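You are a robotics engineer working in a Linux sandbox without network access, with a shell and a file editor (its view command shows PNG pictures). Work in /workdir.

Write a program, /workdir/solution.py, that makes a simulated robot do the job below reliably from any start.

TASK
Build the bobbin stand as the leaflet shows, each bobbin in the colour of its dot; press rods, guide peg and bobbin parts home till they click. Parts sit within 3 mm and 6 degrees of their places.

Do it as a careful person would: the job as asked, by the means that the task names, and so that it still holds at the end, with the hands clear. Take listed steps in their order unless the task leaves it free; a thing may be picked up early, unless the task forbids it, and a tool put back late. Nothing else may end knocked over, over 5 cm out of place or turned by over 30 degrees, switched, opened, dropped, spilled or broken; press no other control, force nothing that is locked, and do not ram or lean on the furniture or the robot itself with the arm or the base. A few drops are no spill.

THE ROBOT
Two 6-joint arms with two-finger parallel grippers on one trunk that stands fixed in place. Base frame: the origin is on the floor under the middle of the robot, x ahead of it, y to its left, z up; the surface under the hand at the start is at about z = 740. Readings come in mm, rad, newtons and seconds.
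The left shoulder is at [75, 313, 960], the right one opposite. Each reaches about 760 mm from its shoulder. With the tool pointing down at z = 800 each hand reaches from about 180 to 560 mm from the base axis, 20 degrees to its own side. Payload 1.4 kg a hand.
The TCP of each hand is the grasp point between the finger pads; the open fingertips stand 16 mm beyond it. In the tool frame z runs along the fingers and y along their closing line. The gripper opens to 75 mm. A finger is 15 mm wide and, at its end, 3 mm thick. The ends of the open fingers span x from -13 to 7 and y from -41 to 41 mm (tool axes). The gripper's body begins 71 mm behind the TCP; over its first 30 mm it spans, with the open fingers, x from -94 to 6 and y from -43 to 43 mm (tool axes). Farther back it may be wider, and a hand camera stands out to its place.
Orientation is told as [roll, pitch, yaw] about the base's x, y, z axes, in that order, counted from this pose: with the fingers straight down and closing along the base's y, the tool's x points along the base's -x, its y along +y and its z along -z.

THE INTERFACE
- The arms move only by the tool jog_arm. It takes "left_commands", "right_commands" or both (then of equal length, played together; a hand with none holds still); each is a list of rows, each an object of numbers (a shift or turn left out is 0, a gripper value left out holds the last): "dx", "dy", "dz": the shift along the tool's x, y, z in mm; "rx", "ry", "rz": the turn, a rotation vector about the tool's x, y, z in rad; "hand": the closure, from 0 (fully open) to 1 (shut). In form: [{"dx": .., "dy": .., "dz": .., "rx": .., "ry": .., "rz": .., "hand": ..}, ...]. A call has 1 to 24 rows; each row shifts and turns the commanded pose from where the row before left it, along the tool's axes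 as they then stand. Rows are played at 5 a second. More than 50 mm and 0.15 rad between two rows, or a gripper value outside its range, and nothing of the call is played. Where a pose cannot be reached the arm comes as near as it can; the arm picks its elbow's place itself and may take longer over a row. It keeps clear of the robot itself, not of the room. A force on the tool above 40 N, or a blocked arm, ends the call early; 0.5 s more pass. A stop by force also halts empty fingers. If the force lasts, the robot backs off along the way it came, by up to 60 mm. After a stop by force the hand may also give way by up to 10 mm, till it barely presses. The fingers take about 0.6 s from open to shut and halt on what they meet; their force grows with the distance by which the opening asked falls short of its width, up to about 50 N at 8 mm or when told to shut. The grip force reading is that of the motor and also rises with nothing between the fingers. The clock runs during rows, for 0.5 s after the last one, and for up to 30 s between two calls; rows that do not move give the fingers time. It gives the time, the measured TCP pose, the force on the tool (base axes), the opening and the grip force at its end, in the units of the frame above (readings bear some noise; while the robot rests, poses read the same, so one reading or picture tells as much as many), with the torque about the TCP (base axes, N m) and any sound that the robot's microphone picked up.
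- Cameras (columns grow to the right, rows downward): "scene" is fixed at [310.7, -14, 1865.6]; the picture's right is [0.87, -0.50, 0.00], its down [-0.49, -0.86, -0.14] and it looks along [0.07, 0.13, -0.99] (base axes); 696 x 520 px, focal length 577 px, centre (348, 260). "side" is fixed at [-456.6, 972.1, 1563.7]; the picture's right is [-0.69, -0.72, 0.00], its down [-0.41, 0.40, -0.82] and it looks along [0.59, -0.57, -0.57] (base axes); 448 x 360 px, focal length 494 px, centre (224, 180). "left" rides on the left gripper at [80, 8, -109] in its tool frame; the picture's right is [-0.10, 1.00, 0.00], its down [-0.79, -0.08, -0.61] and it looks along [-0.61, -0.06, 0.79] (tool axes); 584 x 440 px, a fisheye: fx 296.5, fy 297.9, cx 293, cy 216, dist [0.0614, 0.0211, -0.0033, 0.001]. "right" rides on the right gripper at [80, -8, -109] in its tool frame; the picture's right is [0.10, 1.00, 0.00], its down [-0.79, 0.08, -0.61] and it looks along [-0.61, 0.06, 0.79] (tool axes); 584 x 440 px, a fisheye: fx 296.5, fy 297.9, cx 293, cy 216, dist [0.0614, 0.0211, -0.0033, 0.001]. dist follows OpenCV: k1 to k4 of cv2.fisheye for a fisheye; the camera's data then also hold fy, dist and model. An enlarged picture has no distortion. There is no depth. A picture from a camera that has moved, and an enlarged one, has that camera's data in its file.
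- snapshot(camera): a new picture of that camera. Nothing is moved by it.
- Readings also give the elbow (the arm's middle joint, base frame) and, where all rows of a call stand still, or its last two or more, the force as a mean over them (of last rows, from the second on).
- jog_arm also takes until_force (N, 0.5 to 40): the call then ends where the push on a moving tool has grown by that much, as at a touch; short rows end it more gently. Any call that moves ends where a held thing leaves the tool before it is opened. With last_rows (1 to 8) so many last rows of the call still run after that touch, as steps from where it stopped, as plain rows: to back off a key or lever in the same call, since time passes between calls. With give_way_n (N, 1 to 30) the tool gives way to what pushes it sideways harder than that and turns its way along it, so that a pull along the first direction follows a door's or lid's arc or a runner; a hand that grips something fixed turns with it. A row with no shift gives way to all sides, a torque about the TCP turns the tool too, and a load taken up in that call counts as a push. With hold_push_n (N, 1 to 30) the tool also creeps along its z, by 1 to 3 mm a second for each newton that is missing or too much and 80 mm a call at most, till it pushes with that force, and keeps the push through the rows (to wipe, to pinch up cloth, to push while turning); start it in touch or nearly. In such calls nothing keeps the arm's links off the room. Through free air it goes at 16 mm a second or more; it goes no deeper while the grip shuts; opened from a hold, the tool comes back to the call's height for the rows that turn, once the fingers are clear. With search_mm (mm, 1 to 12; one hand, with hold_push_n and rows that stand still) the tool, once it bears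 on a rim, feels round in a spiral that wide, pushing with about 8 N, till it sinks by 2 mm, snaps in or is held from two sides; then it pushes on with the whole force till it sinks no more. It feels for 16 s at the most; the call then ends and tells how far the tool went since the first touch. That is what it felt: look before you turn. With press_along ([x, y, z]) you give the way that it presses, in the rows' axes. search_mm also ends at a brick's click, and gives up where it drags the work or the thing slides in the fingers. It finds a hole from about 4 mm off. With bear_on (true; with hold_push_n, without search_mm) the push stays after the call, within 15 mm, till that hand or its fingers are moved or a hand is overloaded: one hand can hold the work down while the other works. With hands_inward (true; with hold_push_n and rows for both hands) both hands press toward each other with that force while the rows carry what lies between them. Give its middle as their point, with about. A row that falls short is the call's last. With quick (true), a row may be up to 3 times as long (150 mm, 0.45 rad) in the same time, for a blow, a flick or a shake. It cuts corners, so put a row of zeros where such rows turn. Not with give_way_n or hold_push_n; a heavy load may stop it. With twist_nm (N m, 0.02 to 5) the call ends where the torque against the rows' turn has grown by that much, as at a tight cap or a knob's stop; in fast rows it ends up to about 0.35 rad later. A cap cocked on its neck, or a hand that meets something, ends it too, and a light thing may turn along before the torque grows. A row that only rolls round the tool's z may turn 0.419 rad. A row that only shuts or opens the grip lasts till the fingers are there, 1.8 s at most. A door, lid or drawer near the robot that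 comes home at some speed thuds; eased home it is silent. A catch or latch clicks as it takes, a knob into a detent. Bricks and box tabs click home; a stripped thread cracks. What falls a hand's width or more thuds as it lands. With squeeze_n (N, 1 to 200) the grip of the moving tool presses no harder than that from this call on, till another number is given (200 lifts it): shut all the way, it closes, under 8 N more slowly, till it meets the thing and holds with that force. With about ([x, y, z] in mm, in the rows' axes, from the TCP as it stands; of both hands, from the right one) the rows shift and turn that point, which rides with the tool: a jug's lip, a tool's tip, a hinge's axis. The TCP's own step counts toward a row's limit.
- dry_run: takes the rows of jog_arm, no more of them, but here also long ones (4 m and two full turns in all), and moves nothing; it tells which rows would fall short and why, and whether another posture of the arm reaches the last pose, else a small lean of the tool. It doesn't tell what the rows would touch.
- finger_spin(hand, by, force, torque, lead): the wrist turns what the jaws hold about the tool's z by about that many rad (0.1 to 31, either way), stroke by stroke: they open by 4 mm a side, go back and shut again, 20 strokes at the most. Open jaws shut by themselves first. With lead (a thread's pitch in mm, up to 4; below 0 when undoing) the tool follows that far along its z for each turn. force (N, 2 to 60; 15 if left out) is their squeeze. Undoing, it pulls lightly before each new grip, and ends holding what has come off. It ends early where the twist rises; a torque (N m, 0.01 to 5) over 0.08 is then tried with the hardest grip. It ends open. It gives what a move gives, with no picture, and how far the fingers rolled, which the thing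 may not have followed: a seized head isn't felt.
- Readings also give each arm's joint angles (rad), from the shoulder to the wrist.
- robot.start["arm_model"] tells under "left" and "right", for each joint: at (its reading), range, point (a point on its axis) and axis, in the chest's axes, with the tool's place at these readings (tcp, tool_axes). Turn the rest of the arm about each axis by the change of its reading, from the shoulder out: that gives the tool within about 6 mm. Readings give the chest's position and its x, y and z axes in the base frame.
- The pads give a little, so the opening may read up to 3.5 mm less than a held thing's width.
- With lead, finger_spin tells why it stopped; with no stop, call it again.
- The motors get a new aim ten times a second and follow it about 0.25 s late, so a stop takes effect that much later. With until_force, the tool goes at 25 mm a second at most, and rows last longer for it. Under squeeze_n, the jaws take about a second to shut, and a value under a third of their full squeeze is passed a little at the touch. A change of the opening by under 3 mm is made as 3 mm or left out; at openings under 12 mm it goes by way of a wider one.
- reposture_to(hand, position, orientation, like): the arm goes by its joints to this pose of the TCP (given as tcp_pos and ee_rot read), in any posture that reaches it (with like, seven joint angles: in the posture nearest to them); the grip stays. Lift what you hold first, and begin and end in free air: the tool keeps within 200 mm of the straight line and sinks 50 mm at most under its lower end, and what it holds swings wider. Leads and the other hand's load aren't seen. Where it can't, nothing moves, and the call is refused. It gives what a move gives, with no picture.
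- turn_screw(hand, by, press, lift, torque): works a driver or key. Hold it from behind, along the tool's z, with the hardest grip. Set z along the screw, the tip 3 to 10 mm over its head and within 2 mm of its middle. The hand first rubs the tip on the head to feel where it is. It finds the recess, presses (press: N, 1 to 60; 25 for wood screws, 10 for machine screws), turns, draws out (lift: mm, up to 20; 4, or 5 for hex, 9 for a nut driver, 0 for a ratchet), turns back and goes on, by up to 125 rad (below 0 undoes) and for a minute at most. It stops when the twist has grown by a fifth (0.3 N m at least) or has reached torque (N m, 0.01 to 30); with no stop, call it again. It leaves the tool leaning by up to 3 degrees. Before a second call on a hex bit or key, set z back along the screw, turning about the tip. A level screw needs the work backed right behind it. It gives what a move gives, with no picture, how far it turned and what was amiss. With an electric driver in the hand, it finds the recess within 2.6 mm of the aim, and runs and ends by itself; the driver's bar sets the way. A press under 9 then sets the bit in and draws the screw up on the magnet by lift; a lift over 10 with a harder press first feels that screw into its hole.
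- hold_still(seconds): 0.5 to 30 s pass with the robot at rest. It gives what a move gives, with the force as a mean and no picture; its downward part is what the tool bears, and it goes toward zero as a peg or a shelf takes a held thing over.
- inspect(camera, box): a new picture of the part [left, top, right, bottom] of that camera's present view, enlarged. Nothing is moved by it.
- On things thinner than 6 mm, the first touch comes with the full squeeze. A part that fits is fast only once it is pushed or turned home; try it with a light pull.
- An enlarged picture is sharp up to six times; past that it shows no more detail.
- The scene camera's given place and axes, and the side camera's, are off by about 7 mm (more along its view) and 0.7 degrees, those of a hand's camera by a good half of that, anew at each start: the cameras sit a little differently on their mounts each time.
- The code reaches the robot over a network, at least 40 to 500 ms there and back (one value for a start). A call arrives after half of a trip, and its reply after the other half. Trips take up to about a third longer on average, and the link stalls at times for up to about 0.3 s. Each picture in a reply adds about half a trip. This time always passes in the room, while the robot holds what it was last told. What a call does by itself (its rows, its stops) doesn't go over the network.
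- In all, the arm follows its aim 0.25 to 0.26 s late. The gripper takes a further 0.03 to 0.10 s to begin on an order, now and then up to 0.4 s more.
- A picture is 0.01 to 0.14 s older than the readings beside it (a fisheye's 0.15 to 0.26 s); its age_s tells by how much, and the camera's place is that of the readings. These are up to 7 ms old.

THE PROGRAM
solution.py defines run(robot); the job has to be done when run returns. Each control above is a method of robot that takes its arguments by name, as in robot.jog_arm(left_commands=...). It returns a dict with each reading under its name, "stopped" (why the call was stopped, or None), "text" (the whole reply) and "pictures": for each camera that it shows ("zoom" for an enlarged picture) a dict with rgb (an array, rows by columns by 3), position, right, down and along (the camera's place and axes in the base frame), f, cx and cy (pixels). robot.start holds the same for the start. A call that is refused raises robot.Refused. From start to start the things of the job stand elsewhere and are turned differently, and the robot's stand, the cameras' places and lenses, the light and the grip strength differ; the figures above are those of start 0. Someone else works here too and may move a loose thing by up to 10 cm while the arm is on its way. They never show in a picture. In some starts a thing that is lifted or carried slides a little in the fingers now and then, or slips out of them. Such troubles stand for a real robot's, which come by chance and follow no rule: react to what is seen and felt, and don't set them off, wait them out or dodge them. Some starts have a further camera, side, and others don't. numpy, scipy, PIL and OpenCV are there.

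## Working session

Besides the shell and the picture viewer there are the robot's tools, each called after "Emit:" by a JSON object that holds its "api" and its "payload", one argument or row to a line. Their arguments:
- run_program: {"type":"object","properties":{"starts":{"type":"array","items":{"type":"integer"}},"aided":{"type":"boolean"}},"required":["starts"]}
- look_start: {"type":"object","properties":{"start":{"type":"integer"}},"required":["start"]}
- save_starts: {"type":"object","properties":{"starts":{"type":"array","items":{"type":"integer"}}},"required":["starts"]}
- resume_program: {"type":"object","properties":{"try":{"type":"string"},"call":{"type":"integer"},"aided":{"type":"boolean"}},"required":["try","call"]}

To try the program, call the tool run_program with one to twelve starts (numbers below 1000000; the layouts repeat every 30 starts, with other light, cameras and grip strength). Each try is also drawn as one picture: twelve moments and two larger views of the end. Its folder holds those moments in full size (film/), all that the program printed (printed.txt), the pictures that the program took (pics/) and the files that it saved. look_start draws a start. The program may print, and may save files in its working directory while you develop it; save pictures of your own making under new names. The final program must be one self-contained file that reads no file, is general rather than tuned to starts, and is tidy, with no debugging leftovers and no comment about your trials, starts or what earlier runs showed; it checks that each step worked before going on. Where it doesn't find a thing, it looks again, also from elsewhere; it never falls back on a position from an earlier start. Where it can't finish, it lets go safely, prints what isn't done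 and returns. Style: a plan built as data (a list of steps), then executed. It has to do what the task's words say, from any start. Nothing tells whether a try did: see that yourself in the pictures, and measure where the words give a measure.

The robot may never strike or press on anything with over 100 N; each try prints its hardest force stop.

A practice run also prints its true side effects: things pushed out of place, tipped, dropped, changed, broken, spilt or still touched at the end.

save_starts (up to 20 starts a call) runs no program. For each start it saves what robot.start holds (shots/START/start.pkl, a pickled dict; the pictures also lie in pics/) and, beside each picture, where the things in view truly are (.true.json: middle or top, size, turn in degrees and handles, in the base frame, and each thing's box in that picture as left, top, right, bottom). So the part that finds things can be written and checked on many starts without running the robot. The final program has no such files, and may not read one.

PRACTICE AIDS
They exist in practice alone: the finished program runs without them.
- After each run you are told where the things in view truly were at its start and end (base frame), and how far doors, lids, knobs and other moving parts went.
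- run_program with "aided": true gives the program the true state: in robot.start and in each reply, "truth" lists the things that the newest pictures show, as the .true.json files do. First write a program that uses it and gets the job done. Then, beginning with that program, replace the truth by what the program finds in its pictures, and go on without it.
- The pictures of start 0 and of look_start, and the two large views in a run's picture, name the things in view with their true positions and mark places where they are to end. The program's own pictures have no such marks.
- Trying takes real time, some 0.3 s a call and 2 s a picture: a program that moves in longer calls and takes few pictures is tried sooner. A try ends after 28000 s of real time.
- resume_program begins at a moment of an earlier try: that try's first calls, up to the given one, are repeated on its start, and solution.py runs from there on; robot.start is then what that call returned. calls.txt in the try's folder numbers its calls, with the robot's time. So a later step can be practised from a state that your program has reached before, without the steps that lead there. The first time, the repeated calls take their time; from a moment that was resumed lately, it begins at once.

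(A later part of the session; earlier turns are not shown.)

```bash
cd /workdir && wc -l src/*.py && cat src/j_hands.py
```

```text
   164 src/a_geometry.py
   179 src/b_shapes.py
   171 src/c_vision.py
    74 src/d_model.py
    91 src/e_room.py
   199 src/f_arm.py
   133 src/g_find.py
   185 src/h_plan.py
    20 src/hh_lies.py
   421 src/i_bench.py
   284 src/j_hands.py
   223 src/k_job.py
  2144 total


# --------------------------------------------------- taking and fitting parts

PECKS = np.r_[[(0, 0), (0, 0)], ring(1.1, n=3), ring(2.0, n=4)]
STROKE = 0.52


class Hand:
    """What an arm does with a part."""

    def __init__(self, bench, arm):
        self.bench, self.arm = bench, arm

    def take(self, part, move, rise):
        arm, bench = self.arm, self.bench
        part.pose, hold = move.pick.tool @ move.grasp.pose, inv(move.grasp.pose)
        arm.open(move.pick.opening)
        bench.make_room(arm, move.pick.tool, shift(0, 0, rise) @ move.pick.tool)
        ready = move.pick.tool @ shift(0, 0, -BACK_OFF)
        bench.travel(arm, ready)
        self.make_sure(part, hold)
        try:
            self.approach(part, hold)
            arm.open(0)
            trace("grip", arm.width, arm.force)  #dev
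            if not -5 < arm.width - move.grasp.width < 3:
                raise Trouble(f"the grip on the {part} is {arm.width:.0f} mm wide")
        except Trouble:
            part.lost = True
            arm.open(move.pick.opening)
            arm.straight(ready, step=8)
            raise
        arm.held, arm.load = part, Load(part.shape, inv(arm.tool) @ part.pose)
        check(arm.straight(shift(0, 0, rise) @ arm.tool, step=5))
        self.feel()

    def make_sure(self, part, hold):
        """Checks from nearby that a part and those around it lie as they did when the hold was planned."""
        planned, middle, part.lost = part.pose, part.middle, True
        self.bench.look_round(self.arm, part)
        self.bench.sharpen(self.arm, part, 3, 5)
        if norm(part.middle - middle) > 12:
            raise Trouble(f"the {part} is not where it was")
        part.lost = False
        if norm(untwist(inv(planned) @ part.pose)[3:]) > 0.12 or leeway(self.arm.model.rough(part.pose @ hold)) < 0.03:
            raise Trouble(f"the {part} lies otherwise than it seemed")

    def approach(self, part, hold):
        """Brings the open fingers around a part, looking again as they get nearer."""
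        arm = self.arm
        arm.settle(part.pose @ hold @ shift(0, 0, -24), 2.0)
        self.bench.sharpen(arm, part, 2, 3)
        arm.settle(part.pose @ hold @ shift(0, 0, -9), 1.3)
        arm.settle(part.pose @ hold, 1.0, tries=4)

    def feel(self):
        """Finds how the held part sits in the fingers."""
        arm, probes = self.arm, []
        self.check_grip()
        at = arm.tool @ arm.load.pose
        view = arm.look(apply(at, arm.load.shape.corners))
        for wide in (1, 3, 6):
            latitude = spread(np.array([2, 0.7, 2]) * wide, np.array([1.5, 4, 1.5]) * wide, arm.tool[:3, :3])
            probes.append(Body(arm.load.shape, at, latitude, inv(arm.load.pose)[:3, 3]))
            align([view], probes[-1:], reaches=(16 + 8 * wide, 8, 3, 2), search=True)
            trace("feel", probes[-1].match, probes[-1].seen, deg(untwist(inv(arm.tool) @ probes[-1].pose @ inv(arm.load.pose))))  #dev
            if probes[-1].match > 0.65:
                break
        best = max(probes, key=lambda probe: probe.match - 0.08 * probes.index(probe))
        show("feel", [view], [best])  #dev
        if best.match > 0.3:
            arm.load = Load(arm.load.shape, inv(arm.tool) @ best.pose)

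    def check_grip(self):
        if self.arm.width < 3:
            raise Trouble(f"the {self.arm.held} has slipped from the fingers")

    def set_down(self, tool, opening, rise):
        """Lets go of the held part at a pose of the tool."""
        arm, part = self.arm, self.arm.held
        self.bench.make_room(arm, tool)
        self.bench.travel(arm, shift(0, 0, rise) @ tool)
        self.check_grip()
        arm.straight(shift(0, 0, -2.5) @ tool, step=4, rest=1)
        part.pose, part.views = tool @ arm.load.pose, []
        self.release(opening)

    def release(self, opening):
        arm = self.arm
        arm.open(opening)
        arm.held = arm.load = None
        check(arm.straight(arm.tool @ shift(0, 0, -12), step=4))
        check(arm.straight(arm.tool @ shift(0, 0, 12 - BACK_OFF), step=12))


class Guide:
    """Leads a held part down onto its seat. Heights count from the seat."""

    def __init__(self, hand, step, planned):
        self.hand, self.bench, self.arm, self.part = hand, hand.bench, hand.arm, hand.arm.held
        self.step, self.planned, self.gates = step, planned, [gate - step.seat[2] for gate in step.gates]
        self.foot = UP * self.part.kind.height * (planned[2, 2] < 0)
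        self.feet = self.foot + np.outer((-88, 88) if self.part.kind is RAIL_KIND else (0,), EX)
        self.seat, self.clicks, self.way = apply(planned, self.foot), self.arm.rig.clicks, 0
        self.part.pose = planned

    @property
    def clicked(self):
        return self.arm.rig.clicks > self.clicks

    def goal(self, height, aside=(0, 0)):
        turn = self.planned[:3, :3]
        if self.part.kind is not RAIL_KIND:
            turn = swing(self.part.pose[:3, 2], self.planned[:3, 2]) @ self.part.pose[:3, :3]
        return pose(turn, self.seat + (*aside, height) - turn @ self.foot)

    def tool(self, height, aside=(0, 0)):
        return self.goal(height, aside) @ inv(self.arm.load.pose)

    def where(self):
        """The part's pose by the arm's readings."""
        return self.arm.tool @ self.arm.load.pose

    def height(self):
        return apply(self.where(), self.foot)[2] - self.seat[2]

    def passes(self, height):
        """The poses that the tool will pass from a height on."""
        return [self.tool(h) for h in np.linspace(height, 0, int(height / 45) + 2)] + [self.tool(0) @ shift(0, 0, -BACK_OFF)]

    def hover(self):
        top = self.tool(self.gates[0] + HOVER)
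        self.bench.make_room(self.arm, *self.passes(self.gates[0] + HOVER))
        self.bench.travel(self.arm, top)
        self.hand.feel()

    def watch(self, height):
        """Has the other hand look at where the foot comes to a height."""
        across = 12 * unit(self.arm.tool[:3, 0] * (1, 1, 0))
        mouths = apply(self.goal(height), self.feet)
        points = np.array([mouth + side * across + up * UP for mouth in mouths for side in (-1, 1) for up in (2, 12, 24)])
        self.bench.watch(self.arm.other, points, self.passes(height + 4))

    def look(self, height):
        """Measures with both hands' cameras where the part is in the fingers and over the stand."""
        arm = self.arm
        for again in (False, True):
            if again:
                self.hand.feel()
            self.hand.check_grip()
            focus = np.r_[apply(self.where(), self.part.shape.corners), apply(self.goal(height - 20), self.feet)]
            probe = self.bench.measure(self.part, self.where(), focus)
            if probe.match > 0.45:
                break
        else:
            raise Trouble(f"the {self.part} is not to be seen in the fingers")
        trace("  in hand", deg(untwist(inv(arm.tool) @ probe.pose @ inv(arm.load.pose))))  #dev
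        self.part.pose, arm.load = probe.pose, Load(probe.shape, inv(arm.tool) @ probe.pose)
        trace("  offset", apply(probe.pose, self.feet) - apply(self.planned, self.feet), np.degrees(probe.pose[:2, 2]))  #dev

    def sink(self, height):
        """Goes down to a height, looking again whenever the part meets with resistance."""
        for _ in range(5):
            if self.height() < height + 4 or not self.arm.straight(self.tool(height), step=12, until_force=12)["stopped"]:
                return
            self.look(self.height())
        raise Trouble(f"the {self.part} catches on its way down")

    def thread(self, height):
        """Brings the foot past a rim at a height, pecking round about if it catches."""
        arm = self.arm
        self.watch(height)
        if height + 12 < self.height() < height + HOVER + 10:
            self.look(height)
        self.sink(height + 6)
        for attempt, aside in enumerate(PECKS):
            if attempt % 2 == 0 or attempt == 1:
                self.look(height)
            arm.settle(self.tool(height + 2.5, aside), 1.0, apply(arm.load.pose, self.feet))
            if self.dip(height, aside):
                return
            check(arm.straight(self.tool(height + 5, aside), step=4))
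        raise Trouble(f"the {self.part} does not go in")

    def dip(self, rim, aside):
        """Tries to get the foot past a rim, gently at first and then with a growing push; tells whether it did."""
        for depth in (4, 8):
            if self.height() < rim + 6.5 - depth:
                check(self.arm.straight(self.tool(rim - depth, aside), step=1.5))
                trace("  dip", rim - depth, self.height(), self.arm.force)  #dev
        if self.height() > rim - 5:
            for force, sway in ((3, 0), (5, 2), (8, 2.5)):
                if self.height() > rim - 5 and not self.clicked:
                    self.bear(force, sway)
            self.bear(0)
        return self.height() < rim - 4 or self.clicked

    def bear(self, force, sway=0.0):
        """Pushes the foot straight down from where it is, and sways it to all sides meanwhile (both in N)."""
        *aside, height = apply(self.where(), self.foot) - self.seat
        if norm(aside) > 12:
            raise Trouble(f"the {self.part} is not over its place")
        sways = [(1, 0, 0), (-1, 0, 0), (0, 1, 0), (0, -1, 0)] if sway else []
        forces = sway * np.array([(0, 0, 0), *sways, (0, 0, 0)][not sway:]) - force * UP
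        check(self.arm.push(self.tool(height, aside), apply(self.arm.load.pose, self.foot), *forces))
        trace("  bear", force, sway, apply(self.where(), self.foot) - self.seat, self.arm.force, self.clicked)  #dev

    def press(self, sway):
        """Pushes the part home with a growing force and eases off again. A keyed part has to stand proud at first."""
        check(self.arm.straight(self.tool(max(self.height() - 12, 0)), step=3, rest=1))
        for force in range(4, self.step.force + 1, 4):
            if self.clicked or force == 8 and self.step.keyed and self.height() < 2.2:
                break
            self.bear(force, sway * (force <= 8))
        self.bear(0)

    def about(self, turn):
        return shift(*self.seat) @ flat(0, 0, 0, turn) @ shift(*-self.seat)

    def free_turn(self, way):
        """How far the hand can go round the seat one way."""
        clutter, model = self.bench.clutter(), self.arm.model
        for turn in np.linspace(0, 2 * STROKE, 9):
            tools = [self.about(way * (turn + STROKE / 4)) @ self.tool(height) for height in (0, 13)]
            if any(leeway(model.rough(T)) < 0.08 or clutter.slack(model, T, self.arm.width + 14, enough=2) < 1 for T in tools):
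                break
        return turn

    def orbit(self, turn, height):
        self.part.pose = self.about(turn) @ self.part.pose
        check(self.arm.straight(self.tool(height), step=6))

    def turn_on(self, height):
        """Raises the part to a height and turns it on, from a new grip farther back if the hand has no room."""
        arm, rooms = self.arm, {way: self.free_turn(way) for way in (1, -1)}
        way = self.way = self.way or max(rooms, key=rooms.get)
        back = rooms[-way] * (rooms[way] < 0.7 * STROKE)
        ahead = min(back + rooms[way], STROKE)
        trace("  turn on", height, rooms[1], rooms[-1], way, back, ahead)  #dev
        self.bench.make_room(arm, *(self.about(way * turn) @ self.tool(0) for turn in np.linspace(-back, max(ahead - back, 0), 5)))
        if back:
            arm.open(arm.width + 14)
            try:
                self.orbit(-way * back, self.height())
                arm.settle(self.tool(0), 1.0)
            finally:
                arm.open(0)
            self.hand.feel()
        check(arm.straight(self.tool(height), step=3))
        self.orbit(way * ahead, height)
        self.watch(0)
        self.look(0)

    def lead(self):
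        """Threads the part and presses it home. A keyed part that sinks in without a click is turned till its key takes."""
        jams = 0
        for attempt in itertools.count():
            for gate in self.gates:
                if self.height() > gate - 3:
                    self.thread(gate)
            if self.height() > 20:
                self.watch(0)
                self.sink(12)
                self.look(0)
            self.press(sway=1.5 * jams)
            if self.clicked:
                return
            self.look(0)
            if self.height() > 1.5:
                jams += 1
            elif self.step.keyed and attempt < 7:
                self.turn_on(13 if attempt % 2 else 5.5)
            elif attempt or not self.step.clicks:
                return
            if jams == 3:
                break
        if self.height() > 2:
            raise Trouble(f"the {self.part} does not go home")

    def withdraw(self):
        if self.arm.width >= 3 and self.height() < self.gates[0] + 15:
            self.bench.park(self.arm.other, *self.passes(self.gates[0] + HOVER))
            self.arm.straight(self.tool(self.gates[0] + HOVER), step=8, until_force=15)
```

```bash
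cd /workdir && cat src/k_job.py
```

```text
# ------------------------------------------------------------------- the job

# A step seats one part: seat is the place of its foot on the plank, gates are the heights of the
# rims that the foot has to pass on its way down, and force (N) is the most that it is pressed with.
# A keyed part clicks only when it is turned the right way.
Step = namedtuple("Step", "kind colour seat gates force clicks keyed", defaults=(32, True, False))
PLAN = [
    Step(PEG_KIND, None, PEG_HOLE - 13 * UP, [0]),
    *(Step(ROD_KIND, None, hole - 18 * UP, [0]) for hole in ROD_HOLES),
    *(Step(WHORL_KIND, colour, hole, [ROD_TOP], force=8, clicks=False) for colour, hole in zip(COLOURS, ROD_HOLES)),
    *(Step(CORE_KIND, colour, hole + 18 * UP, [ROD_TOP, 28]) for colour, hole in zip(COLOURS, ROD_HOLES)),
    *(Step(END_KIND, colour, hole + 78 * UP, [ROD_TOP, 88], keyed=True) for colour, hole in zip(COLOURS, ROD_HOLES)),
    Step(RAIL_KIND, None, ROD_HOLES[1] + 118 * UP, [ROD_TOP], force=10, clicks=False),
]
Errand = namedtuple("Errand", "step part move")
MOVES_PER_STEP, PATIENCE = 14, 9000


def rise(step):
    return step.gates[0] - step.seat[2] + HOVER


def suits(part, step):
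    return part.kind is step.kind and part.colour == step.colour


class Job:
    """Works through the plan, one errand of a hand at a time."""

    def __init__(self, robot):
        self.bench = Bench(Rig(robot), [Part(step.kind, step.colour) for step in PLAN])
        self.todo, self.errand, self.stance, self.setbacks = list(PLAN), None, None, 0

    def seat(self, step):
        return self.bench.plank.pose @ shift(*step.seat)

    def prepare(self):
        """Finds the plank, lets each arm learn its errors on it, and takes stock of the trays."""
        bench = self.bench
        persist(bench.find_plank)
        bench.find_leaflet()
        for arm in bench.arms:
            persist(bench.calibrate, arm)
            persist(bench.survey, arm)

    def work(self):
        moves = 0
        while self.todo:
            if moves == MOVES_PER_STEP or self.bench.rig.time > PATIENCE:
                raise Trouble("too many attempts have failed")
            left = len(self.todo)
            try:
                self.advance()
            except Trouble as trouble:
                print(f"Trying again: {trouble}.")
                trace("TROUBLE", trouble)  #dev
                persist(self.recover)
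            moves = moves + 1 if len(self.todo) == left else 0

    def advance(self):
        """Takes a part unless one is in hand, and brings it to its seat or to a resting place."""
        self.stance = None
        self.bench.find_plank()
        if not self.errand:
            errand = step, part, move = self.choose()
            trace("===", str(part), move.arm.name, move.score, tilt_of(move.pick.tool), tilt_of(move.place.tool), "seat" if move.home else "rest", self.bench.rig.reply["time"])  #dev
            self.errand, self.stance, self.setbacks = errand, move.pick, 0
            Hand(self.bench, move.arm).take(part, move, 0 if self.threaded(part, step) else part.kind.lift)
            checkpoint(self)  #dev
        step, part, move = self.errand
        hand = Hand(self.bench, move.arm)
        place = self.stance = self.place_for(move, self.seat(step) if move.home else move.target, rise(step) if move.home else None)
        if not place or self.setbacks > 2:
            self.put_aside(hand)
        elif move.home:
            self.fit(hand, step, place)
        else:
            hand.set_down(place.tool, place.opening, part.kind.lift)
        self.errand = None
        checkpoint(self)  #dev

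    def choose(self):
        """The next errand: a part on its way to a seat of the present stage, or one that is in the way of it."""
        bench, kind = self.bench, self.todo[0].kind
        side = next(SIDES[name] for name, tray in TRAYS.items() if kind in tray.kinds)
        stage = sorted((s for s in self.todo if s.kind is kind), key=lambda s: -norm(self.seat(s)[:3, 3] - column(side)))
        for part in bench.loose():
            if part.kind is kind and part.lost:
                seats = [self.seat(s) for s in stage if suits(part, s) and part.pose is not None]
                seats = [seat for seat in seats if norm(seat[:2, 3] - part.middle[:2]) < 60]
                bench.hunt(part, [Part(kind, part.colour, shift(0, 0, up) @ seat) for seat in seats for up in (0, 9)])
        pairs = [(step, part) for step in stage for part in bench.loose() if suits(part, step)]
        pairs.sort(key=lambda pair: not self.threaded(*pair[::-1]))
        for step, part in pairs:
            planner = bench.planner(part)
            picks = planner.stances(part.pose)
            if self.threaded(part, step):
                move = planner.move(picks, picks, self.seat(step), True)
            else:
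                move = planner.first_move(picks, self.seat(step), rise(step), bench.rests(part))
            if move:
                return Errand(step, part, move)
        for _, part in pairs:
            for blocker in bench.blockers(part):
                step, planner = next(s for s in self.todo if suits(blocker, s)), bench.planner(blocker)
                move = planner.by_rest(planner.stances(blocker.pose), self.seat(step), rise(step), bench.rests(blocker, part))
                if move:
                    return Errand(step, blocker, move)
        pairs[0][1].lost = True
        raise Trouble(f"there is no way to take the {pairs[0][1]}")

    def threaded(self, part, step):
        """Whether a part already stands on the axis of a step's seat."""
        ends = apply(inv(self.seat(step)) @ part.pose, [(0, 0, 0), 2 * part.kind.middle])
        return norm(ends[:, :2], axis=1).max() < 9 and ends[:, 2].min() < rise(step) - HOVER

    def place_for(self, move, target, rise):
        """The planned stance at the target, or a new one after a setback, if the part has slid or if the target has moved."""
        arm = move.arm
        changes = untwist(inv(move.grasp.pose) @ arm.load.pose), untwist(inv(move.target) @ target)
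        if not self.setbacks and all(norm(change[:3]) < 4 and norm(change[3:]) < 0.1 for change in changes):
            return move.place._replace(tool=move.place.tool @ move.grasp.pose @ inv(arm.load.pose))
        return self.bench.planner(arm.held, holder=arm).stances(target, rise).get(0)

    def fit(self, hand, step, place):
        """Seats the part in a hand, lets go of it and checks that it sits right."""
        bench, part = self.bench, hand.arm.held
        threaded = self.threaded(Part(part.kind, None, hand.arm.tool @ hand.arm.load.pose), step)
        guide = Guide(hand, step, self.on_seat(step, (hand.arm.tool if threaded else place.tool) @ hand.arm.load.pose))
        try:
            if not threaded:
                guide.hover()
            guide.lead()
        except Trouble:
            if not guide.clicked:
                guide.withdraw()
                raise
        part.pose, part.views = guide.goal(0), []
        hand.release(place.opening)
        probe = bench.measure(part, part.pose, apply(part.pose, part.shape.corners))
        miss = norm(apply(probe.pose, guide.feet) - apply(part.pose, guide.feet), axis=1).max()
        lean = np.degrees(angle(probe.pose[:3, 2], part.pose[:3, 2]))
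        trace("seated", str(part), guide.clicked, probe.match, miss, lean)  #dev
        print("seated", part, guide.clicked, round(probe.match, 2), round(miss, 1), round(lean, 1), round(bench.rig.reply["time"]))  #dev
        if not guide.clicked and (probe.match < 0.4 or miss > 2.6 or lean > 5):
            part.pose, part.lost = probe.pose, probe.match < 0.4
            raise Trouble(f"the {part} does not sit in its place")
        if step.clicks and not guide.clicked:
            print(f"The {part} sits in its place and was pressed hard, but no click was heard.")
        part.seated = True
        self.todo = [other for other in self.todo if other is not step]

    def on_seat(self, step, near):
        """The pose of a part on its seat that is most like a given one."""
        return min(self.seat(step) @ step.kind.turns, key=lambda T: norm(T[:3, :3] - near[:3, :3]))

    def put_aside(self, hand):
        """Sets a held part down on a free spot, or lets it go as close above one as the hand can get."""
        arm, part = hand.arm, hand.arm.held
        planner = self.bench.planner(part, holder=arm)
        for up in (0, 10, 25, 50, 90):
            for rest in self.bench.rests(part):
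                place = planner.stances(shift(0, 0, up) @ rest).get(0)
                if place:
                    hand.set_down(place.tool, place.opening, part.kind.lift)
                    part.pose, part.lost = rest, up > 0
                    return
        raise Trouble(f"there is no place to set the {part} down")

    def recover(self):
        """Notes which stance did not work and what has become of the part that was being moved."""
        self.setbacks += 1
        if self.stance:
            self.bench.flops.append(self.stance.tool)
        for arm in self.bench.arms:
            if arm.held and arm.width < 3:
                arm.held.pose, arm.held.lost = arm.tool @ arm.load.pose, True
                Hand(self.bench, arm).release(30)
        if self.errand and self.errand.move.arm.astray:
            with contextlib.suppress(Trouble):
                self.bench.park(self.errand.move.arm.other)
        if not any(arm.held for arm in self.bench.arms):
            self.errand = None

    def stand_clear(self):
        """Sets down whatever is still held and takes both hands away."""
        for arm in self.bench.arms:
            with contextlib.suppress(Trouble):
                if arm.held:
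                    persist(self.put_aside, Hand(self.bench, arm))
        for arm in self.bench.arms:
            with contextlib.suppress(Trouble):
                persist(self.bench.park, arm)
            arm.open(75)


def persist(action, *arguments):
    """Does something, trying up to three times."""
    for tries_left in (2, 1, 0):
        try:
            return action(*arguments)
        except Trouble as trouble:
            trace("TROUBLE", trouble)  #dev
            if not tries_left:
                raise
            print(f"Trying again: {trouble}.")


def run(robot):
    job = Job(robot)
    try:
        job.prepare()
        checkpoint(job)  #dev
        job.work()
    except Trouble as trouble:
        print(f"Giving up: {trouble}.")
    job.stand_clear()
    for step in job.todo:
        print(f"Not done: the {Part(step.kind, step.colour)} is not fitted.")
    if not job.todo:
        print("The bobbin stand is built.")
```

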